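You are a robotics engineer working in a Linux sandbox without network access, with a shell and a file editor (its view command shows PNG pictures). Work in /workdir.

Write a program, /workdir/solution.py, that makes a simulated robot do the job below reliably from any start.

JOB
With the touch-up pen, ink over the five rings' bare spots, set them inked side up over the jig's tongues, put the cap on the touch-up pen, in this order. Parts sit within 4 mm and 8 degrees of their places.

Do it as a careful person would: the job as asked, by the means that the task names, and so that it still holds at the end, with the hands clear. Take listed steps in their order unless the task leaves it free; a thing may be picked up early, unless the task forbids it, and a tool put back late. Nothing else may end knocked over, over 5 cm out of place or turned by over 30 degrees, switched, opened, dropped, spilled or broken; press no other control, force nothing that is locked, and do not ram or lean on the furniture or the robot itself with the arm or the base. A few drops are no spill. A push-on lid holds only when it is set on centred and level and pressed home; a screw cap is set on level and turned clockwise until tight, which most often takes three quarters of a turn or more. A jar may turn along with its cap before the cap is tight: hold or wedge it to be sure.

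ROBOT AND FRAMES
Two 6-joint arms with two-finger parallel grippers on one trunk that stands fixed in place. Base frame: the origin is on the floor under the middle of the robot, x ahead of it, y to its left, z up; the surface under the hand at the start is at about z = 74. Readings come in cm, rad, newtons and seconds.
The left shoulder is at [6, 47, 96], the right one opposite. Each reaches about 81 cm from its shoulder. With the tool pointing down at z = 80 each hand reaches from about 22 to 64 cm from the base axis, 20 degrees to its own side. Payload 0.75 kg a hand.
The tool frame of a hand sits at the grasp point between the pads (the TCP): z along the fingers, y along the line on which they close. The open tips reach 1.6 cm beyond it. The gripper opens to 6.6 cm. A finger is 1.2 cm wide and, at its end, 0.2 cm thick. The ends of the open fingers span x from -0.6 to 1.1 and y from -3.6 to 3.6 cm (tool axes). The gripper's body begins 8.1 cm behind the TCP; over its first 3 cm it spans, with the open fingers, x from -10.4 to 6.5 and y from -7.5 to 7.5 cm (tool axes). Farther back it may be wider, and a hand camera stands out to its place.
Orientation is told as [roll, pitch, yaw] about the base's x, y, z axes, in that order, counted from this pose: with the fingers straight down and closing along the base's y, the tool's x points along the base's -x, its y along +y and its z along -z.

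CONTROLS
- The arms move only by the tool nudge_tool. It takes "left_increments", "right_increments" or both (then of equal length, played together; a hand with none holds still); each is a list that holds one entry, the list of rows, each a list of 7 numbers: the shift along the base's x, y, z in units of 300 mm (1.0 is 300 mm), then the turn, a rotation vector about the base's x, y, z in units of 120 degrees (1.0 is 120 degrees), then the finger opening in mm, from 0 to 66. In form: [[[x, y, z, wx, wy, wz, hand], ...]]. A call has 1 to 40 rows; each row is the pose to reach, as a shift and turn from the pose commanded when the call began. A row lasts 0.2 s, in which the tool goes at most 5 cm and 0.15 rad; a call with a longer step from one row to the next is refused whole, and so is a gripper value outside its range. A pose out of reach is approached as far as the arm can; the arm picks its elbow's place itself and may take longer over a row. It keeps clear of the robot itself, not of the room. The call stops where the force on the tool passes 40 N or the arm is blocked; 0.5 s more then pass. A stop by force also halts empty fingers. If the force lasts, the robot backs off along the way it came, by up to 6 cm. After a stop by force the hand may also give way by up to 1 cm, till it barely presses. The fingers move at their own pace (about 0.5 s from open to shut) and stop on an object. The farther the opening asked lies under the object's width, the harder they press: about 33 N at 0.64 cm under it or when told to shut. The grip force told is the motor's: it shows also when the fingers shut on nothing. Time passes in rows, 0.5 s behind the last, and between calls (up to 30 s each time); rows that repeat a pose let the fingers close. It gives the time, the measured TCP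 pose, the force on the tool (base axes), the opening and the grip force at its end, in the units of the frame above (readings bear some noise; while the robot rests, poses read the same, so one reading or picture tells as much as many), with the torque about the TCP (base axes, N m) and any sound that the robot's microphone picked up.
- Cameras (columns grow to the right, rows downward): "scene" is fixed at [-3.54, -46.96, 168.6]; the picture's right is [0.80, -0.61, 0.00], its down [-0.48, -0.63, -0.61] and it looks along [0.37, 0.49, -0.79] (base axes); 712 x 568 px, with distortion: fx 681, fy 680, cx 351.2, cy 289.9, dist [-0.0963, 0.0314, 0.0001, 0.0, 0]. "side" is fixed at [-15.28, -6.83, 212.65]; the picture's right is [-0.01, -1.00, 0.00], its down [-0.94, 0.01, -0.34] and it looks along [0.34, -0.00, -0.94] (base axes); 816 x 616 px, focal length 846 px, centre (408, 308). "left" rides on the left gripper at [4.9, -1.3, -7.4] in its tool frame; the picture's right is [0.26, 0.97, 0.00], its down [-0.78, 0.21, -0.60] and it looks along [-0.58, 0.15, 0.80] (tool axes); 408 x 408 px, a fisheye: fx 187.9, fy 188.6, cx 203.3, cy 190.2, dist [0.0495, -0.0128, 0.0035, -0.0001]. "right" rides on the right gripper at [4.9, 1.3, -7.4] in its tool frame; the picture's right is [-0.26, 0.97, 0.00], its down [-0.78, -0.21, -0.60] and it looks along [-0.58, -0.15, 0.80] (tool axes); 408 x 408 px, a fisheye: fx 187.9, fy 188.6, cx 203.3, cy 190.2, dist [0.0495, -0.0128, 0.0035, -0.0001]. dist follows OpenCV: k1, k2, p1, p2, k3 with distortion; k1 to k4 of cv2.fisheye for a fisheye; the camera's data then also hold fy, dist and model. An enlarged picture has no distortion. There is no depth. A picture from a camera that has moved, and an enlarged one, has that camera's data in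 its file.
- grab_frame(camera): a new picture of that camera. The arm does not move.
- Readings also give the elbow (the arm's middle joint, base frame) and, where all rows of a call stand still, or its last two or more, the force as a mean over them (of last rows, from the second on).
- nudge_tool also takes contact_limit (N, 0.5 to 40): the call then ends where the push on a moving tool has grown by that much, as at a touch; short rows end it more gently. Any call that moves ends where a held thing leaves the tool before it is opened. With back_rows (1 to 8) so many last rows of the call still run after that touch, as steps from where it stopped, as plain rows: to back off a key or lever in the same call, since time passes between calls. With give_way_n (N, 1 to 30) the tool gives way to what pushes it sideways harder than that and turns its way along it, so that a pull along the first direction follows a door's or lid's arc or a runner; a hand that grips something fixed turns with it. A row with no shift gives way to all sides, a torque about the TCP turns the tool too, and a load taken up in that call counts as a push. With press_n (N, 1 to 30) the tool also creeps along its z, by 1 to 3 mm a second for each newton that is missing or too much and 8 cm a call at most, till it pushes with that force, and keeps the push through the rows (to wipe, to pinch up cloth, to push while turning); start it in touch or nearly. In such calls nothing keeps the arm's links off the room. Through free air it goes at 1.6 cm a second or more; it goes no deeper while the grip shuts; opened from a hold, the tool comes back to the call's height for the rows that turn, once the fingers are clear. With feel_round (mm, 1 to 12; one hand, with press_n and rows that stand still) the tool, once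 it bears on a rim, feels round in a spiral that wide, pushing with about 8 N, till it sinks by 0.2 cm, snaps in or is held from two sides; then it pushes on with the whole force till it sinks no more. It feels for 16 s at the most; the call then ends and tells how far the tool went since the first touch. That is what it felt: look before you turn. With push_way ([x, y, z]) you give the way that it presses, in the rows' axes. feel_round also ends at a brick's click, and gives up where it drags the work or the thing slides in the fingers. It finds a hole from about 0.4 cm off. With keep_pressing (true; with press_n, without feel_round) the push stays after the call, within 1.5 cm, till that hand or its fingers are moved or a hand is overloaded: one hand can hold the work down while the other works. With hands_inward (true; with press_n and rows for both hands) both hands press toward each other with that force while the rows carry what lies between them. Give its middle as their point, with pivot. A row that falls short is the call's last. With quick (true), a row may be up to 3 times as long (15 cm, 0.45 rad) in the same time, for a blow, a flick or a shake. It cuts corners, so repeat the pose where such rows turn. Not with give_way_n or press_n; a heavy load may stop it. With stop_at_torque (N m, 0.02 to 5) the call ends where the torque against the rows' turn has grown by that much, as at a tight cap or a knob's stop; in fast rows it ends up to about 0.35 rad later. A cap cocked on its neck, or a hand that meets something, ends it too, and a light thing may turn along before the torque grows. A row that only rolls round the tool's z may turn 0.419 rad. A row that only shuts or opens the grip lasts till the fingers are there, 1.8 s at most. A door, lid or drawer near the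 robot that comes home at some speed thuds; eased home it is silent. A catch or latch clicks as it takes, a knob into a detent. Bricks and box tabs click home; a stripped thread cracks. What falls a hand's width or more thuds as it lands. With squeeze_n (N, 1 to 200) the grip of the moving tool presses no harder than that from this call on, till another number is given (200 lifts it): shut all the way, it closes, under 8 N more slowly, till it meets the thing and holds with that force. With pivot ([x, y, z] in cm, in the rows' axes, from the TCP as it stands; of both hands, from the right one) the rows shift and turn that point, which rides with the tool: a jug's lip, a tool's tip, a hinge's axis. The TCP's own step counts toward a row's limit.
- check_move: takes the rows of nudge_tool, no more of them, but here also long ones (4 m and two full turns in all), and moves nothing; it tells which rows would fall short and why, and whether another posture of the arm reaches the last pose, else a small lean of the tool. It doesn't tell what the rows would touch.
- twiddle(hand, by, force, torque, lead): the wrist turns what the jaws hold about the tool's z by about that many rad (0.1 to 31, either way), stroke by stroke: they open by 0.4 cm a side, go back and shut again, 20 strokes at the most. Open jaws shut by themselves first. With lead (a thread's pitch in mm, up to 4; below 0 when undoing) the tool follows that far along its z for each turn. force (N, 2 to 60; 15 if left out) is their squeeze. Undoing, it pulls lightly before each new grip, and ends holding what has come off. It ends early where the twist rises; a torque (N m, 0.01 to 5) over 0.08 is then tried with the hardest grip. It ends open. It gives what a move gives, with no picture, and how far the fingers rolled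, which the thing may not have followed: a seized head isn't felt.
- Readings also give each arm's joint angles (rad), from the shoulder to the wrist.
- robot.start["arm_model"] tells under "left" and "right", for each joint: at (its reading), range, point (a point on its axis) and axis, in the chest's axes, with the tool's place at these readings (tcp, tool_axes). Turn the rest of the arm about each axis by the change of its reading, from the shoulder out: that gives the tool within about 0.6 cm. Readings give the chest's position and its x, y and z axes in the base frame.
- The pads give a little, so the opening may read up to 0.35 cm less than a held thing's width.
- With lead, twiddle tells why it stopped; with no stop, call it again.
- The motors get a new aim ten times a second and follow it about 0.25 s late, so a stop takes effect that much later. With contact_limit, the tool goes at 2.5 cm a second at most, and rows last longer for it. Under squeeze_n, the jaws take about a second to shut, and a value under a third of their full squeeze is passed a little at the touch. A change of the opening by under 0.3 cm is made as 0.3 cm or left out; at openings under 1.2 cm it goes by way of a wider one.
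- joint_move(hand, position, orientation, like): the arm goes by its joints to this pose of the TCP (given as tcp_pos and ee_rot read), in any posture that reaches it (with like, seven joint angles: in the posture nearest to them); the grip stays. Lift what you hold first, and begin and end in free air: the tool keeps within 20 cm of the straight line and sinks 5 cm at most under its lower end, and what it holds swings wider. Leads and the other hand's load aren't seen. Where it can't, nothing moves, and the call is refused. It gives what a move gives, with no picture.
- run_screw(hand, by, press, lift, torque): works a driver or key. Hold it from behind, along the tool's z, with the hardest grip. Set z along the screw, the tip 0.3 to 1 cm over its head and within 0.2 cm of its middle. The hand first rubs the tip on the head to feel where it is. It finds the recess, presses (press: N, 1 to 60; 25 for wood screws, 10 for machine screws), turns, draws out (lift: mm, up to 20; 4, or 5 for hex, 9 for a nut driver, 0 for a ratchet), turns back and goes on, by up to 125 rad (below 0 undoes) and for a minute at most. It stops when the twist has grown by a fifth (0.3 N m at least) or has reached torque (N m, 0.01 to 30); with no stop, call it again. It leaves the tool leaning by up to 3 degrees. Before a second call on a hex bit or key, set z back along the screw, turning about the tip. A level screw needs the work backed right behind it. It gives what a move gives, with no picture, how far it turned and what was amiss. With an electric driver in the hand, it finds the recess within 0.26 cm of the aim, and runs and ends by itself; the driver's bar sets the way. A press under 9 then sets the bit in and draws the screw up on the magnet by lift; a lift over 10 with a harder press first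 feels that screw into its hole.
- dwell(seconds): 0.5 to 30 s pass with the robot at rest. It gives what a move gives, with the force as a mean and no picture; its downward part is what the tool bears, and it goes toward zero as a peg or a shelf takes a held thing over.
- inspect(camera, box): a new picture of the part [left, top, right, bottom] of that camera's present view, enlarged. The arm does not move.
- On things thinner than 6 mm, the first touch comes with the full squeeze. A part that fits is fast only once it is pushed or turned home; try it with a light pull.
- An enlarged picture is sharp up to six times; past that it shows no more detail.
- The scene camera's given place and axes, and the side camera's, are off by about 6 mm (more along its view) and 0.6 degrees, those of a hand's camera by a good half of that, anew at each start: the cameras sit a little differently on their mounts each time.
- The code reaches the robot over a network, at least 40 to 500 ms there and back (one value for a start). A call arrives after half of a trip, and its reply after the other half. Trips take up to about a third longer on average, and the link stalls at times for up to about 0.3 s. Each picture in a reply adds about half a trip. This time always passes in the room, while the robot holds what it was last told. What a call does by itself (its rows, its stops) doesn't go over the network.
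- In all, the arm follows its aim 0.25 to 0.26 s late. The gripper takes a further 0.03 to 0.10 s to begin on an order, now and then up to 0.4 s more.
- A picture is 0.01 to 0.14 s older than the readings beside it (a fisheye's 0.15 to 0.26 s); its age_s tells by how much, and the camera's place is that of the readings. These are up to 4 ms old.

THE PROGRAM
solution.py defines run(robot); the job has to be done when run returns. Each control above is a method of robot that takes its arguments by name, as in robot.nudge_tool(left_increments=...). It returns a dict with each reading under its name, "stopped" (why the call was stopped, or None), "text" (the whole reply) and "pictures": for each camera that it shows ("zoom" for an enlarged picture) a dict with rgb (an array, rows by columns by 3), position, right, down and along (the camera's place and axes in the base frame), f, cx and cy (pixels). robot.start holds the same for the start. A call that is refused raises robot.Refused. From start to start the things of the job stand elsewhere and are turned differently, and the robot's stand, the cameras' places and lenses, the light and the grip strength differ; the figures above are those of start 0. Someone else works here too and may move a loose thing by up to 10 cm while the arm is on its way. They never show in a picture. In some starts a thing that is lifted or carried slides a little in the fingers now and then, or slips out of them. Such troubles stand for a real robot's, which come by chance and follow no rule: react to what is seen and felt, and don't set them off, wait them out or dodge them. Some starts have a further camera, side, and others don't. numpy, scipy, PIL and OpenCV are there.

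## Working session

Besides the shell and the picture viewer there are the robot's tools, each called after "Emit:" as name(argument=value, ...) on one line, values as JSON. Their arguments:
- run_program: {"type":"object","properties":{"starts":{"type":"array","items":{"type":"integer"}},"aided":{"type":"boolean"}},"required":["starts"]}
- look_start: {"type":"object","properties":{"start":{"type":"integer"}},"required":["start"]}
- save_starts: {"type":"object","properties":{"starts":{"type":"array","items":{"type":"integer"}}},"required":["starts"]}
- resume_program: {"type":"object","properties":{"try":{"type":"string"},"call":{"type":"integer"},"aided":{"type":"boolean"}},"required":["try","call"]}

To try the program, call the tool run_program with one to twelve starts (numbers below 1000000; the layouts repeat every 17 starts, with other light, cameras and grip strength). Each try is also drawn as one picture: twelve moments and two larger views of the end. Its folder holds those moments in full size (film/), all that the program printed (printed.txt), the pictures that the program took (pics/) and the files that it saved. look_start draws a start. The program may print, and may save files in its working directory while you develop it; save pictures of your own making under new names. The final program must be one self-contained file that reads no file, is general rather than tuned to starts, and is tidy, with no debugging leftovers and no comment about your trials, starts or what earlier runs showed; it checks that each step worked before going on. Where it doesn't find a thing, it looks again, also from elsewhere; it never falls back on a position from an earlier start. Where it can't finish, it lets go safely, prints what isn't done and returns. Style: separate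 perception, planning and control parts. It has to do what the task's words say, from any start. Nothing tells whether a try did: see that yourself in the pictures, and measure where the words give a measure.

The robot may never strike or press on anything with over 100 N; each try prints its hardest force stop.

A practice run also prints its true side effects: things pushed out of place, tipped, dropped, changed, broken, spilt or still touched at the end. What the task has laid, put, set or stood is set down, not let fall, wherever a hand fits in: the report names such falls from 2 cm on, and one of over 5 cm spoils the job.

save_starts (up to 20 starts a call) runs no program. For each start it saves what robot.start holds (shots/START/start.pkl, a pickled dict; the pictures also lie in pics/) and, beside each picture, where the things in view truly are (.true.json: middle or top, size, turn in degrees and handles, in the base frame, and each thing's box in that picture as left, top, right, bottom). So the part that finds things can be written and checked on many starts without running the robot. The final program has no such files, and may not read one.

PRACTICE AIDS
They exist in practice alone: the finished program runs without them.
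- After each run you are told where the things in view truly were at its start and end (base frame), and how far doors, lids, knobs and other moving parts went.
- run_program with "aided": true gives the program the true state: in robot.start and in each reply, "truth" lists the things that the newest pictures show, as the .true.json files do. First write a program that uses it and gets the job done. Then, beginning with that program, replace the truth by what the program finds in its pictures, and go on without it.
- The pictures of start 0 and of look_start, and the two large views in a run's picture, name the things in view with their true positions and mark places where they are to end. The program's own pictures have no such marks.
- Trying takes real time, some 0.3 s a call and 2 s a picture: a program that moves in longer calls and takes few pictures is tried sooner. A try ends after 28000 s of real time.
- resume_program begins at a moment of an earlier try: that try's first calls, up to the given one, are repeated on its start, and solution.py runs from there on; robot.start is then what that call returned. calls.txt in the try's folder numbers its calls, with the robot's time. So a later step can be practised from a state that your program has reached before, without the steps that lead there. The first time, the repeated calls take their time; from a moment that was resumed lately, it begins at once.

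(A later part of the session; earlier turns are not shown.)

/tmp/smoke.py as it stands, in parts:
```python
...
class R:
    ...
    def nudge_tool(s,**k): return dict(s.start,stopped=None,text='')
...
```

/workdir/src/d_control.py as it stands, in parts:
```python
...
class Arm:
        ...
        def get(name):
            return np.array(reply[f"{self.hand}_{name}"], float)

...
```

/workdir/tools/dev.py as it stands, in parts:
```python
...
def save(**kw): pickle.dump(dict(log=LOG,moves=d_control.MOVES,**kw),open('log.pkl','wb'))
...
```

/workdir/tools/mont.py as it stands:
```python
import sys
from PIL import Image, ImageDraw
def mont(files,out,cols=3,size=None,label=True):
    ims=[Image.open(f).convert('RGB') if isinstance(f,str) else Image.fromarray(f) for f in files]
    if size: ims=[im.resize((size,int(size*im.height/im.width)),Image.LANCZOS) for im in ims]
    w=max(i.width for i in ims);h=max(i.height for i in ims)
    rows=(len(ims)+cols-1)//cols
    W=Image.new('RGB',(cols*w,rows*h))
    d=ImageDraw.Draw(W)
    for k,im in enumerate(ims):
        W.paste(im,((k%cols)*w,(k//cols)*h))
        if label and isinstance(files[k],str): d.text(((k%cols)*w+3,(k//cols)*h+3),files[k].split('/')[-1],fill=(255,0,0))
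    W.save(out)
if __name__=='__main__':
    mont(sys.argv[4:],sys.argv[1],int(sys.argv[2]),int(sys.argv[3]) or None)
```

View /tmp/m.png

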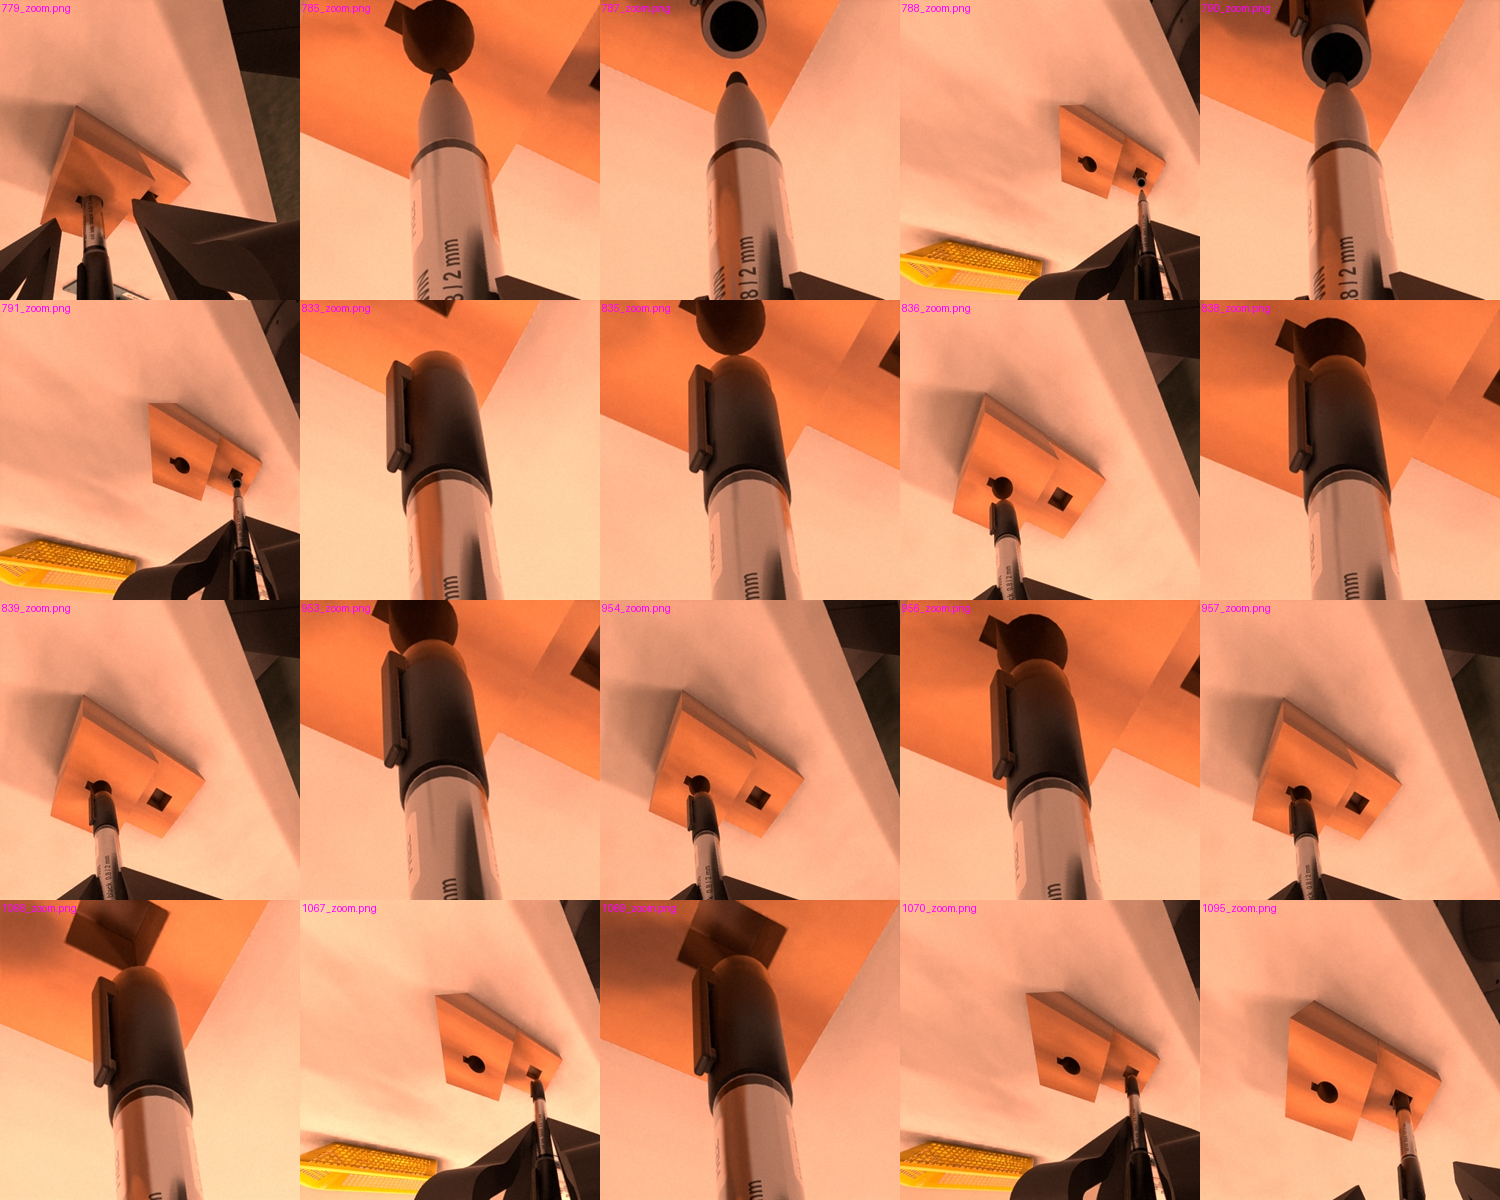

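```bash
cd /workdir && cp solution.py /tmp/final_072.py && cat tools/dev.py | head -120; cat tools/build.py; cat tools/exp.py; sed -n 769,999p solution.py; grep -n -v nudge_tool runs/072_start4013/calls.txt | sed -n '/^7[0-9][0-9]:/,$p' | tr '\n' ' '
```

```text
"""dev helpers on top of src"""
import sys,pickle; sys.path[:0]=['/workdir/src','/workdir/tools']
from e_job import *
import d_control
from PIL import Image
np.set_printoptions(precision=2,suppress=True,linewidth=170)
D=np.radians
LOG=[]
def keep(v,tag,**kw):
    LOG.append(dict(tag=tag,view=pack(v),**kw)); return v
def pack(v):
    d=dict(v.__dict__); d['rgb']=v.rgb.astype(np.uint8); d.pop('grey'); return d
def unpack(d):
    v=View.__new__(View); v.__dict__.update(d); v.__dict__.pop('eye',None); v.mount=inverse(v.tool)@v.camera; v.rgb=d['rgb'].astype(np.float32); v.grey=v.rgb.mean(2); return v
def save(**kw): pickle.dump(dict(log=LOG,moves=d_control.MOVES,**kw),open('log.pkl','wb'))
def load(run):
    d=pickle.load(open(f'/workdir/runs/{run}/log.pkl','rb'))
    for e in d['log']: e['view']=unpack(e['view'])
    return d
def truth(r,name): return [t for t in r['truth'] if t['name']==name]
def draw(v,pts=None,scale=1.5,gamma=1,pts2=None,mask=False,text=None):
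    im=np.clip(255*(v.rgb/255)**gamma,0,255).astype(np.uint8)
    if mask: im[v.clear==0]=im[v.clear==0]*[1,.5,.5]+[0,0,60]
    im=cv2.resize(im,None,fx=scale,fy=scale,interpolation=cv2.INTER_CUBIC)
    for P,c in((pts,(255,0,0)),(pts2,(0,255,0))):
        if P is not None and len(P):
            for u in np.clip(v.project(np.atleast_2d(P)),-999,999): cv2.circle(im,(int(u[0]*scale*16-8),int(u[1]*scale*16-8)),14,c,-1,cv2.LINE_AA,4)
    if text: cv2.putText(im,text,(4,14),0,.45,(255,0,255),1,cv2.LINE_AA)
    return im
def cube(c,h): return np.array(c)+np.array(list(itertools.product((-1,1),repeat=3)))*h
def aim_cam(arm,eye,yaw,tilt):
    T=pose((0,0,0),tool_axes(yaw,tilt)); return shifted(T,np.array(eye)-(T@arm.model.mount)[:3,3])
def calibrate(arm,jig):
    s=1 if arm.hand=='left' else -1
    for yaw,tilt,back,h,dy in ((20,10,16,28,4),(55,20,16,26,8),(-10,20,16,24,10),(10,35,14,20,6),(35,5,8,26,10),(85,12,8,25,12),(-30,10,10,28,14),(45,35,12,17,0),(20,15,10,18,12),(60,25,14,20,-4)):
        yaw=-s*D(yaw); c=jig[:3,3]+[0,s*dy,0]
        for k in range(14):
            T=aim_cam(arm,c-np.array([np.cos(yaw),np.sin(yaw),0])*back+[-k*.5,s*k*1.5,h],yaw,D(tilt)); q=arm.model.solve(T)
            if q is not None and q[2]>.55 and q[4]>.35 and T[0,3]<jig[0,3]+2: break
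        else: print('no view'); continue
        arm.glide([q],hold=1); v=keep(arm.look(),'cal',hand=arm.hand)
        first=len(arm.model.sightings)<3
        f=Jig.fit(v,jig,np.r_[[3]*3,[.1]*3] if first else np.r_[[.4]*3,[.015]*3],(20,14,10,6,4,2.5,2) if first else (8,4,2.5,2))
        if f.score>.7: arm.model.learn_jig(arm.q,f.pose,f.covariance)
def dump_arms(*arms,name='arms.pkl',**kw):
    out=[]
    for a in arms: d=dict(a.__dict__); d.pop('robot'); d.pop('reply',None); out.append(d)
    pickle.dump((out,kw),open(name,'wb'))
def load_arms(robot,run):
    out,kw=pickle.load(open(f'/workdir/runs/{run}/arms.pkl','rb')); A=[]
    for d in out: a=Arm.__new__(Arm); a.__dict__.update(d); a.robot=robot; A.append(a)
    return A,kw
def triangulate(obs):
    A=np.zeros((3,3));b=np.zeros(3)
    for v,uv in obs:
        r=v.rays(np.array(uv,float)); M=np.eye(3)-np.outer(r,r); A+=M; b+=M@v.eye
    X=np.linalg.solve(A,b); return X,[np.round(v.project(X)-uv,1) for v,uv in obs]

import traceback,time,builtins
NOTES=[]
def note(*a):
    open('notes.txt','a').write(' '.join(str(x) for x in a)+'\n')
_look=Arm.look
def look(self,*a,**k):
    v=_look(self,*a,**k); f=sys._getframe(1); names=[]
    while f and len(names)<3: names.append(f.f_code.co_name); f=f.f_back
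    keep(v,'/'.join(names[::-1]),hand=self.hand,truth=self.last_truth,t=self.reply.get('time_s')); return v
Arm.look=look
def dump_job(job,name='job.pkl'):
    rs=[(a.robot,a.reply) for a in job.arms]
    for a in job.arms: a.robot=None; a.reply={}
    pickle.dump(job,open(name,'wb'))
    for a,r in zip(job.arms,rs): a.robot,a.reply=r
def load_job(robot,run,name='job.pkl'):
    job=pickle.load(open(f'/workdir/runs/{run}/{name}','rb'))
    for a in job.arms:
        a.robot=robot; a.pictured=None; a.heard=''
        if a.lag_error.ndim==2: a.lag_error=a.lag_error.mean(0)
    if 'pen_stands' in job.room.__dict__:
        job.room.pen_foot=Holder.HOLE; job.pen=PenWork(job.room,job.lookout,job.arms[1])
    for a in job.arms: a.reply={}
    for r in job.room.rings:
        if r.__dict__.pop('seated',False): r.seated_looks=1
    return job
def ring_truth(ts): return [flat_pose(*t['centre'][:2],D(t['yaw']+90))@pose((-.2,0,0)) for t in ts if t['name']=='coated ring']

from mont import mont
IMS=[]
def trace(self,v,ring,area):
    g=np.stack(np.meshgrid(np.linspace(-.5,.5,80),np.linspace(.5,-.5,80),[0]),-1)[:,:,0]+ring.spot
    im=np.clip(v.warp(v.rgb,apply(ring.pose,g))*1.3,0,255).astype(np.uint8)
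    cv2.putText(im,'%d %.1f'%(ring.tongue,100*area),(2,10),0,.35,(255,0,255),1,cv2.LINE_AA); IMS.append(im)
    note('ring',ring.tongue,'area %.2f'%(100*area),'t',self.arm.reply['time_s'])
PenWork.trace=trace
class Counted:
    n=0
    def __init__(s,r): s.r=r; s.start=r.start; s.Refused=r.Refused
    def __getattr__(s,name):
        f=getattr(s.r,name)
        def g(**k):
            out=f(**k); Counted.n+=1; return out
        return g
def runner(go):
    def run(robot):
        try: go(Counted(robot))
        finally:
            save(start=robot.start)
            if IMS: mont(IMS,'m.png',12)
    return run

JOBS=[]
def log(self,step):
    arm=max(self.arms,key=lambda a:a.reply.get('time_s',0))
    note('STEP',step[0].__name__,*[r.tongue for r in step[1:]],'t',arm.reply.get('time_s'),'look',len(LOG),'call',Counted.n)
    if step[0].__name__!='survey': dump_job(self,'job%d.pkl'%Counted.n)
    JOBS[:]=[self]
    if step[0].__name__!='survey' and not os.path.exists('survey.pkl'): dump_job(self,'survey.pkl')
import os
Job.log=log

"""build.py final|dev : write /workdir/solution.py"""
import sys,glob,re
if sys.argv[1]=='dev':
    open('/workdir/solution.py','w').write("import sys; sys.path.insert(0,'/workdir/tools')\nfrom exp import run\n")
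else:
    out=[]
    for f in sorted(glob.glob('/workdir/src/[a-e]_*.py')):
        lines=[l for l in open(f).read().splitlines() if not l.rstrip().endswith('# DEV')]
        out.append('\n'.join(lines).strip('\n'))
    text='\n\n\n'.join(out)+'\n'
    text=re.sub(r'\n\n(class Trouble)',r'\n\n\1',text)
    assert 'DEV' not in text and 'open(' not in text
    compile(text,'solution.py','exec')
    open('/workdir/solution.py','w').write(text)
    print(len(text.splitlines()),'lines')
from dev import *
import e_job
run=runner(e_job.run)
class Holder:
    """The wooden pen holder. Its frame lies under its middle, x toward the high end."""

    HALF = np.array([5.5, 2.985])
    STEP, HIGH, LOW = 0.51, 6.63, 2.2
    HOLE, SOCKET = np.array([3.0, 0, 0.6]), np.array([-3.0, 0, 0.5])
    CAP_LENGTH = 4.1
    CORNERS = box_corners((*-HALF, 0), (*HALF, HIGH))
    BLOCKS = np.array([[(-HALF[0], -HALF[1], 0), (*HALF, LOW)], [(STEP, -HALF[1], 0), (*HALF, HIGH)]])

    @classmethod
    def outline(cls, eye, width):
        length, half = cls.HALF
        side_view = np.array([(-length, 0, 0), (length, 0, 0), (length, 0, cls.HIGH),
                              (cls.STEP, 0, cls.HIGH), (cls.STEP, 0, cls.LOW), (-length, 0, cls.LOW)])
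        across = np.array([0, 1.0, 0])
        normals = np.cross(across, unit(np.roll(side_view, -1, 0) - side_view))
        parts = []
        for k, (a, b) in enumerate(zip(side_view, np.roll(side_view, -1, 0))):
            lines = [(a - half * across, a + half * across, normals[k - 1])]
            lines += [(a + s * half * across, b + s * half * across, s * across) for s in (-1, 1)]
            for start, end, other in lines:
                if (normals[k] @ (eye - start)) * (other @ (eye - start)) < 0:
                    parts.append(Edges.line(start, end, 16, -normals[k] - other, 0.3))
        edges = Edges.join(parts)
        on_wood = [behind_box(edges.points, toward, low + 0.03, high - 0.03)
                   for low, high in cls.BLOCKS for toward in (eye, 2 * edges.points - eye)]
        return edges.where(~np.any(on_wood, axis=0))

    @classmethod
    def fit(cls, view, place, slack=0.5):
        spread = np.r_[slack, slack, 0.2, 0.005, 0.005, slack / 6]
        return align([view], cls.outline, place, spread, search_widths(view, place, slack), woodiness, 1.5)

    @classmethod
    def detect(cls, view):
        """The best fit among the wood-coloured patches in the picture."""
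        tone = cv2.GaussianBlur(woodiness(view), (0, 0), 1.2)
        wood = (tone > np.median(tone[view.clear > 0]) + 25) & (view.clear > 0)
        count, labels, stats, middles = cv2.connectedComponentsWithStats(wood.astype(np.uint8))
        fits = [Fit(None)]
        for k in range(1, count):
            middle = view.on_level(middles[k], TABLE + 2.8)
            ray, across, down = view.rays(middles[k] + np.array([(0, 0), (1, 0), (0, 1)]))
            area = stats[k, cv2.CC_STAT_AREA] * abs(np.cross(across, down) @ ray) * np.sum((middle - view.eye)**2)
            if not (25 < area < 170 and in_work_area(middle)):
                continue
            patch, guesses = labels == k, []
            for yaw in np.radians(np.arange(0, 360, 15)):
                place = flat_pose(*middle[:2], yaw) @ pose((-1, 0, 0))
                cover = np.any([view.cover(apply(place, box_corners(*b))) for b in cls.BLOCKS], 0) & (view.clear > 0)
                guesses.append(((cover & patch).sum() / (cover | patch).sum(), place))
            guesses.sort(key=lambda guess: -guess[0])
            for overlap, place in guesses[:3]:
                for way in (place, place @ pose((2, 0, 0), rot_z(np.pi))) if overlap > 0.5 else ():
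                    fits.append(cls.fit(view, way, 1.3))
        return min(fits, key=lambda fit: fit.misfit if fit.count > 70 else np.inf)

    @classmethod
    def holds(cls, view, place, foot):
        """Whether the pen's black rear shows where it does when the nib's end is at this foot."""
        line = apply(place, foot + np.linspace(11, 13.5, 12)[:, None] * UP)
        top = apply(place, [(x, y, cls.HIGH) for x in (1.2, 3, 4.8) for y in (-2.2, 2.2)])
        rear, wood = (np.median(view.sample(red(view), view.project(points))) for points in (line, top))
        return rear < 0.55 * wood


class Pen:
    """The touch-up pen. Its frame lies at the nib's end, z toward the rear."""

    LENGTH, RADIUS = 14.1, 0.6
    END, BALL = np.zeros(3), 0.138
    NIB, WIDEST = BALL * UP, 3.2 * UP
    # How much nearer to the camera the front is than its outline tells.
    NEARER = 0.0
    # Height and radius along the front's side; height, radius and brighter side of each change of colour.
    FRONT = np.array([(0.2, 0.166), (0.747, 0.241), (1.0, 0.315), (1.5, 0.421), (2.0, 0.465), (2.6, 0.453)])
    SEAMS = ((0.747, 0.241, 1), (3.316, RADIUS, -1), (3.534, RADIUS, 1))
    BLACK = (-np.inf, 0.747)
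    # From, to and half width of the black stretches by which a lying pen is told.
    MARKS = ((0.05, 0.7, 0.06), (3.3, 3.55, 0.3), (9.65, 14.0, 0.35))
    CORNERS = np.array([(r * np.cos(a), r * np.sin(a), z) for a in np.arange(8) * np.pi / 4
                        for r, z in ((0.2, -0.02), (0.26, 0.6), (0.52, 1.6), (0.7, 3.2), (0.75, 9.0))])
    HULL = box_corners((-1, -1, -0.9), (1, 1, 9))

    @classmethod
    def outline(cls, eye, width):
        facing, off = unit(eye * (1, 1, 0)), np.linalg.norm(eye[:2])
        across = np.cross(UP, facing)

        def outward(angles):
            return np.cos(angles)[:, None] * facing + np.sin(angles)[:, None] * across

        middle = cls.END + cls.BALL * UP
        sight = unit(eye - middle)
        angles = np.linspace(-1.3, 1.3, 14)[:, None]
        out = np.cos(angles) * np.cross(sight, across) * np.sign(np.cross(across, sight)[2]) + np.sin(angles) * across
        parts = [Edges(middle + cls.BALL * out, np.cross(sight, out), out * (middle[2] > cls.BLACK[0]))]
        for z, radius, bright in cls.SEAMS:
            out = outward(np.linspace(-1.1, 1.1, int(27 * radius) + 1))
            parts.append(Edges(radius * out + z * UP, np.cross(UP, out), np.tile(bright * UP, (len(out), 1))))
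        for profile in (cls.FRONT, [(3.75, cls.RADIUS), (5.75, cls.RADIUS)]):
            for (z0, r0), (z1, r1) in zip(profile, profile[1:]):
                cosine = (r0 + (r1 - r0) / (z1 - z0) * (eye[2] - z0)) / off
                for out in outward(np.arccos(cosine) * np.array([-1, 1])) if abs(cosine) < 0.9 else ():
                    parts.append(Edges.line(r0 * out + z0 * UP, r1 * out + z1 * UP, int((z1 - z0) / 0.2) + 2,
                                            out * (z1 <= cls.BLACK[1]), 0.08))
        return Edges.join(parts)

    @classmethod
    def in_fingers(cls, lean, slide, aside=0.0):
        """The pen's pose in the tool frame when it leans so far from the fingers' direction."""
        axes = rot_y(lean + np.pi)
        return pose(axes @ (aside, 0, -slide), axes)

    @staticmethod
    def swung(grip, angle):
        return pose(Fingers.PADS, rot_y(angle)) @ pose(-Fingers.PADS) @ grip

    @staticmethod
    def lean(grip):
        return np.arctan2(-grip[0, 2], -grip[2, 2])

    @classmethod
    def fit(cls, view, grip, slack, depth=None):
        """Fit the held pen in the tool frame, about slack from the given pose, or depth along the fingers."""
        view = view.seen_from(np.eye(4))
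        spread = np.r_[slack, slack / 2, depth or slack, 0.015, slack / 8, 1e-4]
        return align([view], cls.outline, grip, spread, search_widths(view, grip, slack), weakest=1.5)

    @classmethod
    def track(cls, view, grip):
        """The best fit of a pen that may have slid and swung a little in the fingers.

        A picture tells the pen's distance poorly, so a pen that seems not to have moved keeps it.
        """
        best = cls.fit(view, grip, 0.1, 0.01)
        for swing, slide in itertools.product((0, -0.025, 0.025, -0.05, 0.05), (0, -0.28, 0.28, -0.56)):
            if best.score > 0.8:
                break
            fit = cls.fit(view, cls.swung(grip, swing) @ pose((0, 0, slide)), 0.1, 0.05)
            best = fit if fit.score > best.score + 0.02 else best
        return best

    @staticmethod
    def wears_cap(view, grip):
        """Whether the front shows black, as the cap is, and not white like the barrel."""
        view = view.seen_from(np.eye(4))
        front, barrel = (np.median(view.sample(view.grey, view.project(apply(grip, points)))) for points in (
            [(-0.4, y, z) for y in (-0.15, 0.15) for z in (1.4, 1.8, 2.2)],
            [(-0.55, y, z) for y in (-0.25, 0, 0.25) for z in (4.2, 4.6, 5.0)]))
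        return front < 0.6 * barrel

    @classmethod
    def detect_held(cls, view, grip):
        """Search the plane between the fingers, far round a grip, for the edges of the pen's black parts."""
        local = view.seen_from(np.eye(4))
        grey = np.log(cv2.GaussianBlur(view.grey, (0, 0), view.focal[0] / 600) + 10)
        shifts = np.array([(x, 0, z) for x in np.arange(-0.6, 0.7, 0.2) for z in np.arange(-4, 3.4, 0.12)])
        found = []
        for angle in np.radians(np.arange(-30, 31, 0.75)):
            swung = cls.swung(grip, angle)
            edges = cls.outline(apply(inverse(swung), local.eye), 2)
            edges = edges.where(edges.bright.any(1))
            bright, dark = (local.project(apply(swung, edges.points + side * edges.bright + shifts[:, None]))
                            for side in (0.1, -0.1))
            contrast = np.clip(local.sample(grey, bright) - local.sample(grey, dark), -0.3, 0.4)
            match = (contrast * local.sample(local.clear, dark, 0)).mean(1)
            found.append((match.max(), swung @ pose(shifts[match.argmax()])))
        fits = [cls.fit(view, guess, 0.2) for _, guess in sorted(found, key=lambda entry: -entry[0])[:10]]
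        return cls.fit(view, max(fits, key=lambda fit: fit.score).pose, 0.1)

    @classmethod
    def lying(cls, x, y, yaw, slope=0.0):
        """The pose of a pen on the table, with its nib at x, y and its rear toward yaw."""
        return pose((x, y, TABLE + cls.RADIUS), rot_z(yaw) @ rot_y(np.pi / 2 - slope))

    @classmethod
    def detect_lying(cls, view):
        """Search the table for the black rear, then round it for the black band and nib; best fit first."""
        def shape(x, y):
            return (np.abs(x) < 2.2) & (np.abs(y) < 0.7), (np.abs(x) < 3.2) & (np.abs(y) < 1.8)

        def brightness(guess, points):
            return view.sample(grey, view.project(apply(guess, points + shifts[:, None]))).mean(1)

        grey = np.log(view.grey + 10)
        middle = np.mean(cls.MARKS[-1][:2])
        shifts = np.array([(0, y, z) for y in np.arange(-0.4, 0.41, 0.1) for z in np.arange(-0.8, 0.81, 0.08)])
        marks = [(np.array([(0, y, z) for y in (-half, half) for z in np.linspace(low + 0.06, high - 0.06, 4)]),
                  np.array([(0, y, z) for y in (-half, half) for z in (low - 0.2, high + 0.2)]))
                 for low, high, half in cls.MARKS]
        fits = []
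        for _, place in search(view, view.grey, shape, TABLE + cls.RADIUS, np.radians(np.arange(0, 180, 15)), 0.2)[:12]:
            best = Fit(None)
            for degrees in np.r_[-16:16:0.5, 164:196:0.5]:
                guess = cls.lying(*place[:2, 3], yaw_of(place) + np.radians(degrees)) @ pose(-middle * UP)
                if view.shows(apply(guess, [(0, 0, -0.5), (0, 0, 3.4), (0, 0, cls.LENGTH)])).all():
                    contrasts = [brightness(guess, beside) - brightness(guess, mark) for mark, beside in marks]
                    match = np.prod(np.maximum(contrasts, 0), axis=0) ** (1 / len(marks))
                    if match.max() > best.score:
                        best = Fit(guess @ pose(shifts[match.argmax()]), match.max())
            fits.append(best)
        return sorted((fit for fit in fits if fit.score > 0.25), key=lambda fit: -fit.score)


class CappedPen(Pen):
    """The pen with its black cap pressed home."""

    END, BALL = -1.0 * UP, 0.58
    WIDEST, NEARER = np.zeros(3), -0.3
    FRONT = np.array([(0.2, 0.65), (3.0, 0.65)])
    SEAMS = ((3.26, Pen.RADIUS, 1), (3.534, Pen.RADIUS, 1))
    BLACK = (0, 3.26)
    CORNERS = Pen.HULL


# ======================================================================================
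# Planning
# ======================================================================================

HEADINGS = np.radians(np.arange(-180, 180, 12))
JIG_PARTS = ("jig", "row", "tongue")
SEAT_LEANS = (0, 3, 6, 9, 12)
# The cost of laying a thing down and taking it anew.
DETOUR = 4.0
INK_LEAN, PEN_SLIDE = np.radians(30), 8.4
PEN_GRIP = Pen.in_fingers(INK_LEAN, PEN_SLIDE)


@dataclass(eq=False)
708:708 941.1 s inspect 712:712 946.2 s inspect 714:714 950.6 s inspect 716:716 953.6 s inspect 718:718 956.3 s inspect 720:720 960.4 s inspect 722:722 962.8 s inspect 725:725 976.4 s inspect 727:727 979.5 s inspect 733:733 988.3 s inspect 735:735 990.7 s inspect 736:736 991.1 s inspect 738:738 992.9 s inspect 739:739 993.5 s inspect 780:780 1037.0 s inspect 782:782 1039.9 s inspect 783:783 1040.3 s inspect 785:785 1042.1 s inspect 786:786 1042.4 s inspect 898:898 1153.3 s inspect 899:899 1154.0 s inspect 901:901 1155.9 s inspect 902:902 1156.3 s inspect 1009:1009 1262.5 s inspect 1010:1010 1262.9 s inspect 1012:1012 1264.9 s inspect 1013:1013 1265.3 s inspect 1038:1038 1293.1 s inspect 
```

```bash
cd /workdir && cat > tools/exp.py <<'E'
from dev import *
def run(robot):
    for t in robot.start.get('truth',[]):
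        if 'pen' in t['name']: print(t)
    print(robot.start['right_tcp_pos'],robot.start['right_wrist_force'])
    r=robot.inspect(camera='right',box=[130,130,290,290])
    for t in r.get('truth',[]):
        if 'pen' in t['name']: print(t)
    r=robot.grab_frame(camera='right')
E
python tools/build.py dev; cp tools/exp.py tools/exp_peek.py
```

```text
(no output)
```

Emit:
resume_program(try="072_start4013", call=810, aided=true)

```text
start 4013: the program ran to its end; ended at 1067 s after 2 calls; force stops 0; side effects: tu pen is still touched; tu pen does not stay where it was left; picture: runs/073_start4013/film.png
truly, at the start (base frame, cm): touch-up pen middle [30.6, -14.6, 81.7], turned -74.0 degrees; drying jig middle [48.4, 19.0, 75.5], turned -90.0 degrees; coated ring middle [30.6, 39.0, 74.2], turned -63.0 degrees; coated ring middle [41.0, 45.7, 74.2], turned 62.0 degrees; coated ring middle [38.5, 22.5, 74.2], turned -70.0 degrees; coated ring middle [27.1, 9.7, 74.2], turned 57.0 degrees; coated ring middle [41.7, 4.4, 74.2], turned 115.0 degrees; pen cap middle [29.0, -8.6, 76.5], turned -74.0 degrees; pen holder middle [29.8, -11.4, 77.3], turned -74.0 degrees; drying leaflet middle [72.6, 32.9, 87.3], turned -87.0 degrees
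truly, at the end (base frame, cm): touch-up pen middle [30.6, -14.5, 88.0], turned -78.0 degrees; drying jig middle [48.4, 19.0, 75.5], turned -90.0 degrees; coated ring middle [48.7, 34.2, 76.0], turned -91.0 degrees; coated ring middle [48.6, 26.6, 76.0], turned -90.0 degrees; coated ring middle [48.6, 19.0, 76.0], turned -90.0 degrees; coated ring middle [48.6, 11.4, 76.0], turned -90.0 degrees; coated ring middle [48.6, 3.8, 76.0], turned -90.0 degrees; pen cap middle [30.6, -14.4, 82.1], turned -74.0 degrees; pen holder middle [29.8, -11.4, 77.3], turned -74.0 degrees; ring bundle middle [44.6, -49.0, 76.1], turned -75.0 degrees
truly, parts that move: tray left front ear turns from 90 (shut) to 0 (open) degrees: 0 at the start, 0 to 0 on the way, 0 at the end; tray left inner wall turns from 90 (shut) to 0 (open) degrees: 0 at the start, 0 to 0 on the way, 0 at the end; tray left wall top turns from 90 (shut) to 0 (open) degrees: 0 at the start, 0 to 0 on the way, 0 at the end; tray left outer wall turns from 90 (shut) to 0 (open) degrees: 0 at the start, 0 to 0 on the way, 0 at the end; tray left back ear turns from 90 (shut) to 0 (open) degrees: 0 at the start, 0 to 0 on the way, 0 at the end; tray front wall turns from 90 (shut) to 0 (open) degrees: 0 at the start, 0 to 0 on the way, 0 at the end
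{'name': 'touch-up pen', 'centre': [30.6, -14.5, 88.0], 'size': [1.6, 1.3, 14.1], 'yaw': -78.0, 'tilt': 179, 'foot_top_z': [81.0, 95.1]}
{'name': 'pen cap', 'centre': [30.6, -14.3, 82.1], 'size': [1.6, 1.3, 4.1], 'yaw': -74.0, 'tilt': 178, 'foot_top_z': [80.0, 84.2]}
{'name': 'pen holder', 'centre': [29.8, -11.4, 77.3], 'size': [11.0, 6.0, 6.6], 'yaw': -74.0, 'tilt': 0, 'foot_top_z': [74.0, 80.6]}
[30.36, -14.19, 89.41] [0.2, -0.1, 10.1]
{'name': 'touch-up pen', 'centre': [30.6, -14.5, 88.0], 'size': [1.6, 1.3, 14.1], 'yaw': -78.0, 'tilt': 179, 'foot_top_z': [81.0, 95.1]}
{'name': 'pen cap', 'centre': [30.6, -14.3, 82.1], 'size': [1.6, 1.3, 4.1], 'yaw': -74.0, 'tilt': 178, 'foot_top_z': [80.0, 84.2]}
{'name': 'pen holder', 'centre': [29.8, -11.4, 77.3], 'size': [11.0, 6.0, 6.6], 'yaw': -74.0, 'tilt': 0, 'foot_top_z': [74.0, 80.6]}
```

```bash
cd /workdir && ls runs/073_start4013/pics; python - <<'E'
import glob
from PIL import Image
fs=sorted(glob.glob('runs/073_start4013/pics/*_zoom.png'))
Image.open(fs[-1]).resize((900,900),Image.LANCZOS).save('/tmp/m.png')
E
```

```text
866_zoom.json
866_zoom.png
867_right.json
867_right.png
```

View /tmp/m.png

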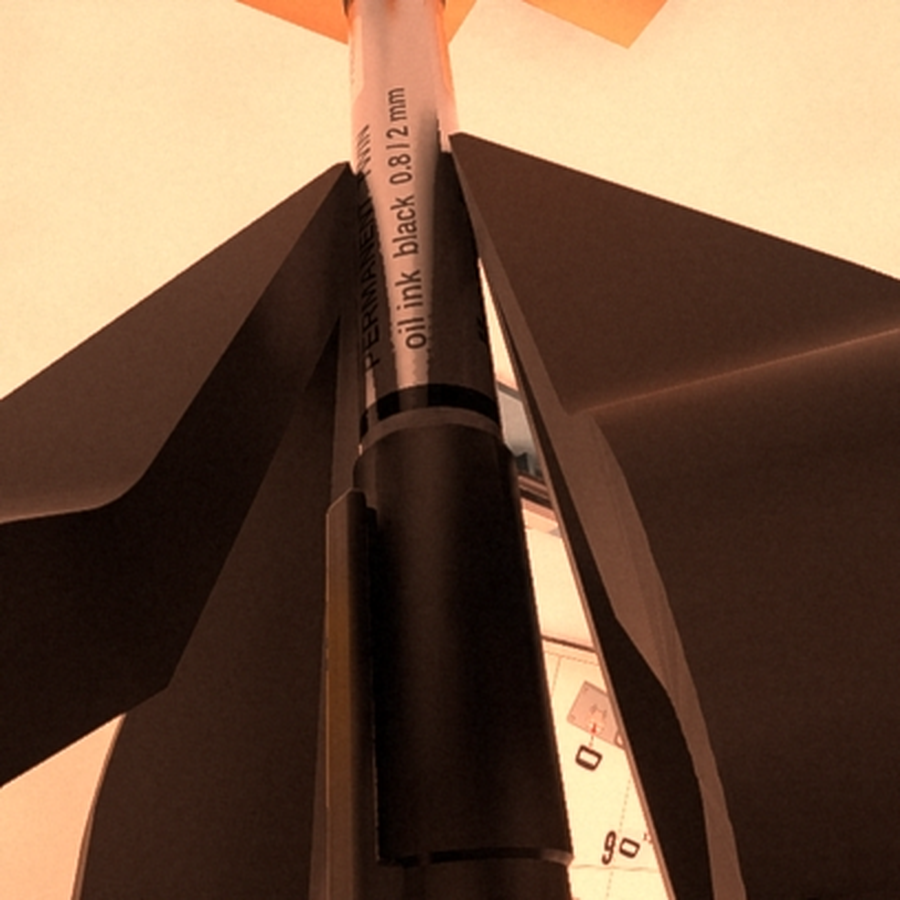

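```bash
cd /workdir && cat > tools/exp.py <<'E'
from dev import *
def run(robot):
    def show(tag):
        r=robot.inspect(camera='right',box=[166,78,234,146])
        print(tag,[(t['name'][-3:],t['centre'],t['yaw'],t['tilt']) for t in r['truth'] if 'pen' in t['name'] and 'hold' not in t['name']])
    def mv(x=0,y=0,z=0,w=0):
        r=robot.nudge_tool(right_increments=[[[x/30,y/30,z/30,0,0,w/120,0]]*3])
        print('   ',r['right_tcp_pos'],r['right_ee_rot'],r['right_wrist_force'],r['stopped'])
    show('start')
    for k in range(4):
        mv(z=-.15); show('down')
E
python tools/build.py dev
```

```text
(no output)
```

Emit:
resume_program(try="072_start4013", call=810, aided=true)

```text
start 4013: the program ran to its end; ended at 1073 s after 9 calls; force stops 0; side effects: tu pen is still touched; picture: runs/074_start4013/film.png
truly, at the start (base frame, cm): touch-up pen middle [30.6, -14.6, 81.7], turned -74.0 degrees; drying jig middle [48.4, 19.0, 75.5], turned -90.0 degrees; coated ring middle [30.6, 39.0, 74.2], turned -63.0 degrees; coated ring middle [41.0, 45.7, 74.2], turned 62.0 degrees; coated ring middle [38.5, 22.5, 74.2], turned -70.0 degrees; coated ring middle [27.1, 9.7, 74.2], turned 57.0 degrees; coated ring middle [41.7, 4.4, 74.2], turned 115.0 degrees; pen cap middle [29.0, -8.6, 76.5], turned -74.0 degrees; pen holder middle [29.8, -11.4, 77.3], turned -74.0 degrees; drying leaflet middle [72.6, 32.9, 87.3], turned -87.0 degrees
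truly, at the end (base frame, cm): touch-up pen middle [30.6, -14.5, 88.0], turned -78.0 degrees; drying jig middle [48.4, 19.0, 75.5], turned -90.0 degrees; coated ring middle [48.7, 34.2, 76.0], turned -91.0 degrees; coated ring middle [48.6, 26.6, 76.0], turned -90.0 degrees; coated ring middle [48.6, 19.0, 76.0], turned -90.0 degrees; coated ring middle [48.6, 11.4, 76.0], turned -90.0 degrees; coated ring middle [48.6, 3.8, 76.0], turned -90.0 degrees; pen cap middle [30.7, -14.3, 82.1], turned -74.0 degrees; pen holder middle [29.8, -11.4, 77.3], turned -74.0 degrees; ring bundle middle [44.6, -49.0, 76.1], turned -75.0 degrees
start [('pen', [30.6, -14.5, 88.0], -78.0, 179), ('cap', [30.6, -14.3, 82.1], -74.0, 178)]
    [30.36, -14.27, 89.39] [-0.002, -0.295, 1.011] [0.0, 0.1, 11.2] None
down [('pen', [30.6, -14.5, 88.0], -78.0, 178), ('cap', [30.6, -14.4, 82.1], -74.0, 178)]
    [30.36, -14.27, 89.38] [-0.002, -0.295, 1.011] [0.7, 0.7, 12.5] None
down [('pen', [30.6, -14.5, 88.0], -78.0, 178), ('cap', [30.6, -14.4, 82.1], -74.0, 178)]
    [30.37, -14.25, 89.38] [-0.002, -0.297, 1.01] [0.7, -0.3, 13.6] None
down [('pen', [30.6, -14.5, 88.0], -78.0, 178), ('cap', [30.6, -14.3, 82.1], -74.0, 178)]
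    [30.41, -14.2, 89.37] [-0.003, -0.3, 1.01] [0.2, -1.2, 12.4] None
down [('pen', [30.6, -14.5, 88.0], -78.0, 179), ('cap', [30.7, -14.3, 82.1], -74.0, 178)]
```

```bash
cd /workdir && python - <<'E'
import glob
from PIL import Image
import numpy as np
fs=sorted(glob.glob('runs/074_start4013/pics/*_zoom.png'))
o=Image.new('RGB',(1400,700))
for i,f in enumerate((fs[0],fs[-1])):
    a=np.array(Image.open(f).convert('RGB').resize((700,700),Image.LANCZOS))/255.
    o.paste(Image.fromarray((255*a**.55).astype('uint8')),(700*i,0))
o.save('/tmp/m.png')
E
```

```text
(no output)
```

View /tmp/m.png

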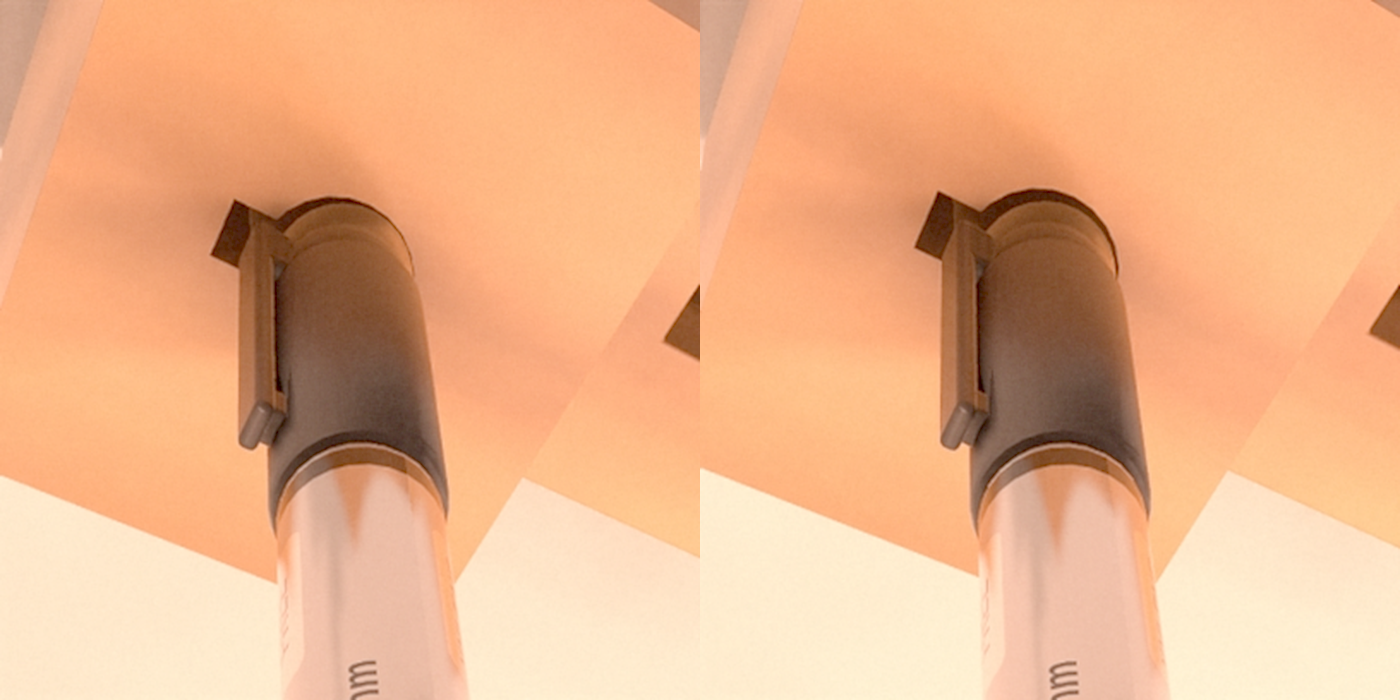

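```bash
cd /workdir && cat > tools/exp.py <<'E'
from dev import *
def run(robot):
    def show(tag):
        r=robot.inspect(camera='right',box=[166,78,234,146])
        print(tag,[(t['name'][-3:],t['centre'],t['yaw'],t['tilt']) for t in r['truth'] if 'pen' in t['name'] and 'hold' not in t['name']])
    def mv(x=0,y=0,z=0,w=0):
        r=robot.nudge_tool(right_increments=[[[x/30,y/30,z/30,0,0,w/120,0]]*3])
        print('   ',r['right_tcp_pos'],r['right_ee_rot'],r['right_wrist_force'],r['stopped'])
    for k in range(8):
        mv(x=-.053,y=-.085); show('in')
E
python tools/build.py dev
```

```text
(no output)
```

Emit:
resume_program(try="072_start4013", call=810, aided=true)

```text
start 4013: the program ran to its end; ended at 1080 s after 16 calls; force stops 0; side effects: tu pen is still touched; picture: runs/075_start4013/film.png
truly, at the start (base frame, cm): touch-up pen middle [30.6, -14.6, 81.7], turned -74.0 degrees; drying jig middle [48.4, 19.0, 75.5], turned -90.0 degrees; coated ring middle [30.6, 39.0, 74.2], turned -63.0 degrees; coated ring middle [41.0, 45.7, 74.2], turned 62.0 degrees; coated ring middle [38.5, 22.5, 74.2], turned -70.0 degrees; coated ring middle [27.1, 9.7, 74.2], turned 57.0 degrees; coated ring middle [41.7, 4.4, 74.2], turned 115.0 degrees; pen cap middle [29.0, -8.6, 76.5], turned -74.0 degrees; pen holder middle [29.8, -11.4, 77.3], turned -74.0 degrees; drying leaflet middle [72.6, 32.9, 87.3], turned -87.0 degrees
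truly, at the end (base frame, cm): touch-up pen middle [30.0, -15.4, 87.2], turned -77.0 degrees; drying jig middle [48.4, 19.0, 75.5], turned -90.0 degrees; coated ring middle [48.7, 34.2, 76.0], turned -91.0 degrees; coated ring middle [48.6, 26.6, 76.0], turned -90.0 degrees; coated ring middle [48.6, 19.0, 76.0], turned -90.0 degrees; coated ring middle [48.6, 11.4, 76.0], turned -90.0 degrees; coated ring middle [48.6, 3.8, 76.0], turned -90.0 degrees; pen cap middle [30.5, -14.7, 81.3], turned -74.0 degrees; pen holder middle [29.8, -11.5, 77.3], turned -75.0 degrees; ring bundle middle [44.6, -49.0, 76.1], turned -75.0 degrees
    [30.36, -14.24, 89.4] [-0.002, -0.295, 1.011] [0.9, 2.4, 10.5] None
in [('pen', [30.6, -14.5, 88.0], -78.0, 178), ('cap', [30.6, -14.4, 82.1], -74.0, 178)]
    [30.24, -14.46, 89.15] [-0.002, -0.287, 1.012] [1.6, 2.5, 1.0] None
in [('pen', [30.5, -14.8, 87.8], -77.0, 178), ('cap', [30.6, -14.6, 81.9], -74.0, 178)]
    [30.19, -14.54, 89.11] [-0.002, -0.284, 1.012] [2.4, 2.0, 2.5] None
in [('pen', [30.4, -14.8, 87.7], -77.0, 177), ('cap', [30.5, -14.6, 81.8], -74.0, 177)]
    [30.12, -14.62, 88.99] [-0.002, -0.281, 1.012] [1.3, 3.7, 0.9] None
in [('pen', [30.3, -14.9, 87.7], -77.0, 177), ('cap', [30.5, -14.6, 81.7], -74.0, 176)]
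    [30.04, -14.72, 88.92] [-0.001, -0.279, 1.014] [0.9, 1.5, 1.4] None
in [('pen', [30.3, -15.0, 87.6], -77.0, 176), ('cap', [30.5, -14.6, 81.6], -74.0, 176)]
    [29.96, -14.85, 88.8] [-0.002, -0.274, 1.014] [2.1, 3.4, 0.0] None
in [('pen', [30.2, -15.1, 87.4], -77.0, 175), ('cap', [30.5, -14.7, 81.5], -74.0, 174)]
    [29.81, -15.05, 88.59] [-0.002, -0.267, 1.014] [1.8, 2.6, 0.8] None
in [('pen', [30.0, -15.3, 87.2], -77.0, 173), ('cap', [30.5, -14.7, 81.3], -74.0, 172)]
    [29.79, -15.12, 88.54] [-0.002, -0.265, 1.014] [2.0, 3.9, 0.3] None
in [('pen', [30.0, -15.4, 87.2], -77.0, 172), ('cap', [30.5, -14.7, 81.3], -74.0, 172)]
```

```bash
cd /workdir && cp tools/exp_whole.py tools/exp.py && python tools/build.py dev && grep -n "DEV" src/*.py | cut -c1-220; cat runs/071_start3004/notes.txt | tail -12; cat runs/071_start3004/printed.txt
```

```text
src/b_perception.py:1:from a_geometry import *  # DEV
src/c_planning.py:1:from b_perception import *  # DEV
src/d_control.py:1:from c_planning import *  # DEV
src/d_control.py:8:def note(*a): open('notes.txt','a').write(' '.join(str(x) for x in a)+'\n')  # DEV
src/d_control.py:9:MOVES=[]  # DEV
src/d_control.py:47:        self.reply = reply  # DEV
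src/d_control.py:94:            if np.linalg.norm(self.force)>22: note('  FORCE',self.hand,self.force,reply['time_s'],np.round(self.q,2),self.tool[:3,3],len(rows))  # DEV
src/d_control.py:99:                note('  SHORT',[l for l in reply['text'].split('\n') if 'out of reach' in l],len(rows),self.q,np.round(last,2))  # DEV
src/d_control.py:114:                note('  anchored',self.q-self.aim)  # DEV
src/d_control.py:131:        was=dict(hand=self.hand,q0=self.q,aim0=self.aim,h0=self.heading,err=self.lag_error.copy(),path=np.array(path),aims=np.array(aims),who=[f.name for f in __import__('traceback').extract_stack()]
src/d_control.py:133:        MOVES.append(dict(was,q1=self.q,h1=heading,miss=self.tool[:3,3]-self.model.tool(path[-1])[:3,3],force=self.force,t=self.reply['time_s']))  # DEV
src/d_control.py:226:        t0=self.tool  # DEV
src/d_control.py:236:            note('      low',np.round(10*(apply(self.tool,point)-goal),1),self.force[2],np.round(np.degrees(difference(self.tool,t0)[3:]),1))  # DEV
src/d_control.py:252:        note('  pinch',np.round(10*(apply(self.tool,Fingers.TIPS)-tips),1),self.force)  # DEV
src/d_control.py:256:        note('  eased',np.round(10*(apply(self.tool,Fingers.TIPS)-tips),1),self.force)  # DEV
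src/d_control.py:274:                note('  peck',np.round(10*(apply(self.tool,point)-apply(tool,point)),1),self.force)  # DEV
src/d_control.py:291:                note('    rub',np.round(10*(apply(self.tool,point)-middle),1),self.force)  # DEV
src/d_control.py:307:            note('   press',np.round(10*difference(self.tool,goal)*[1,1,1,5.7,5.7,5.7],1),self.force,self.heard)  # DEV
src/d_control.py:336:        self.last_truth = reply.get("truth")  # DEV
src/e_job.py:1:from d_control import *  # DEV
src/e_job.py:125:        note('  perched',[(round(f.score,2),round(Ring.highest(f.pose)-TABLE,2),round(np.degrees(np.arccos(f.pose[2,2])))) for f in fits])  # DEV
src/e_job.py:195:                    note('  lying pen',[(round(f.score,2),f.pose[:2,3]) for f in fits])  # DEV
src/e_job.py:209:        note('  sits %.2f %d'%(fit.score,fit.count),np.round(miss*[10,10,10,57,57,57],1))  # DEV
src/e_job.py:233:                note('  face %.2f %.2f'%(fit.score,traces[-1]),np.array([Ring.spot_trace(view, fit.pose, np.r_[s,Ring.THICK]) for s in Ring.SPOTS]),np.round(view.eye-fit.pose[:3,3]))  # DEV
src/e_job.py:308:        note('  pen %.2f lean %.1f'%(fit.score,np.degrees(Pen.lean(fit.pose))),np.round(apply(inverse(fit.pose),(0,0,0)),2),'w',arm.width)  # DEV
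src/e_job.py:324:        note('  holder %.2f %d'%(fit.score,fit.count),np.round(10*difference(fit.pose,room.holder),1))  # DEV
src/e_job.py:405:        note('  put_back foot',foot,short)  # DEV
src/e_job.py:467:        note('  rescue',np.degrees(Pen.lean(grip)),apply(inverse(grip),(0,0,0)),None if place is None else place[:3,2:].T)  # DEV
src/e_job.py:538:                self.trace(view, ring, Ring.still_bare(view, ring.pose, ring.spot)[1])  # DEV
src/e_job.py:552:            note('   touch',np.round(10*(apply(arm.tool,self.nib)-Pen.BALL*UP-apply(ring.pose,start)),1),'F',arm.force[2],'nearer %.2f'%self.nearer)  # DEV
src/e_job.py:611:        note('  lying %.2f %d'%(fit.score,fit.count),np.round(10*difference(fit.pose,ring.pose),1))  # DEV
src/e_job.py:622:        note('  held %.2f %d'%(fit.score,fit.count),np.round(difference(fit.pose,view.tool @ self.grip)*[10,10,10,57,57,57],1),arm.width)  # DEV
src/e_job.py:679:        note('  stands',np.round(difference(arm.tool@self.grip,place)*[10,10,10,57,57,57],1),'lean %.1f'%np.degrees(np.arcsin(-(arm.tool@self.grip)[2,2])),arm.force)  # DEV
src/e_job.py:696:        note('  seat %.2f %d'%(fit.score,fit.count),np.round(10*difference(seat,room.seat(tongue)),1))  # DEV
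src/e_job.py:715:        note('  down',np.round(miss*[10,10,10,57,57,57],1),arm.force)  # DEV
src/e_job.py:774:        note('  plan',ring.tongue,planner is self.arms[0].planner and 'left' or 'right',number,None if place is None else place[:2,3])  # DEV
src/e_job.py:784:        note('  turn',plan and (plan[0] is self.arms[0].planner and 'left' or 'right',plan[3][:3,3],plan[3][:3,2]))  # DEV
src/e_job.py:869:                self.log(step)  # DEV
src/e_job.py:874:                note('TROUBLE',trouble,[f.name for f in __import__('traceback').extract_tb(trouble.__traceback__)][1:])  # DEV
      low [-0.  -0.5 11.7] 1.3 [-0.4  0.6 -0.2]
      low [-0.4 -0.8  9.1] 2.5 [-0.5  0.7 -0.2]
      low [ 0.1 -0.3  8.8] 2.6 [-0.5  0.7 -0.2]
      low [ 0.4 -0.   6.9] 3.4 [-0.5  0.7 -0.2]
      low [-0.2 -0.6  6. ] 1.9 [-0.5  0.7 -0.2]
      low [-0.1  0.2  5.5] 2.5 [-0.4  0.7 -0.4]
      low [-0.7 -0.3  3.3] 2.2 [-0.4  0.8 -0.5]
      low [-0.2  0.1  3.1] 2.0 [-0.3  0.7 -0.5]
      low [-0.3  0.1  0.9] 3.0 [-0.4  0.7 -0.5]
      low [0.2 0.5 0.7] 7.4 [-0.3  0.7 -0.5]
  peck [ 0.2  0.5 -2.3] [-0.8 -3.5  7.4]
  holder 0.96 110 [-0.4 -0.8 -1.1  0.   0.  -0.3]
Trying again: a ring is not where it was.
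Trying again: the left arm was stopped: stopped in row 9 (left hand): the held thing left the tool; the commanded pose is now the measured one.
Trying again: the pen did not go into its hole.
Done.
```

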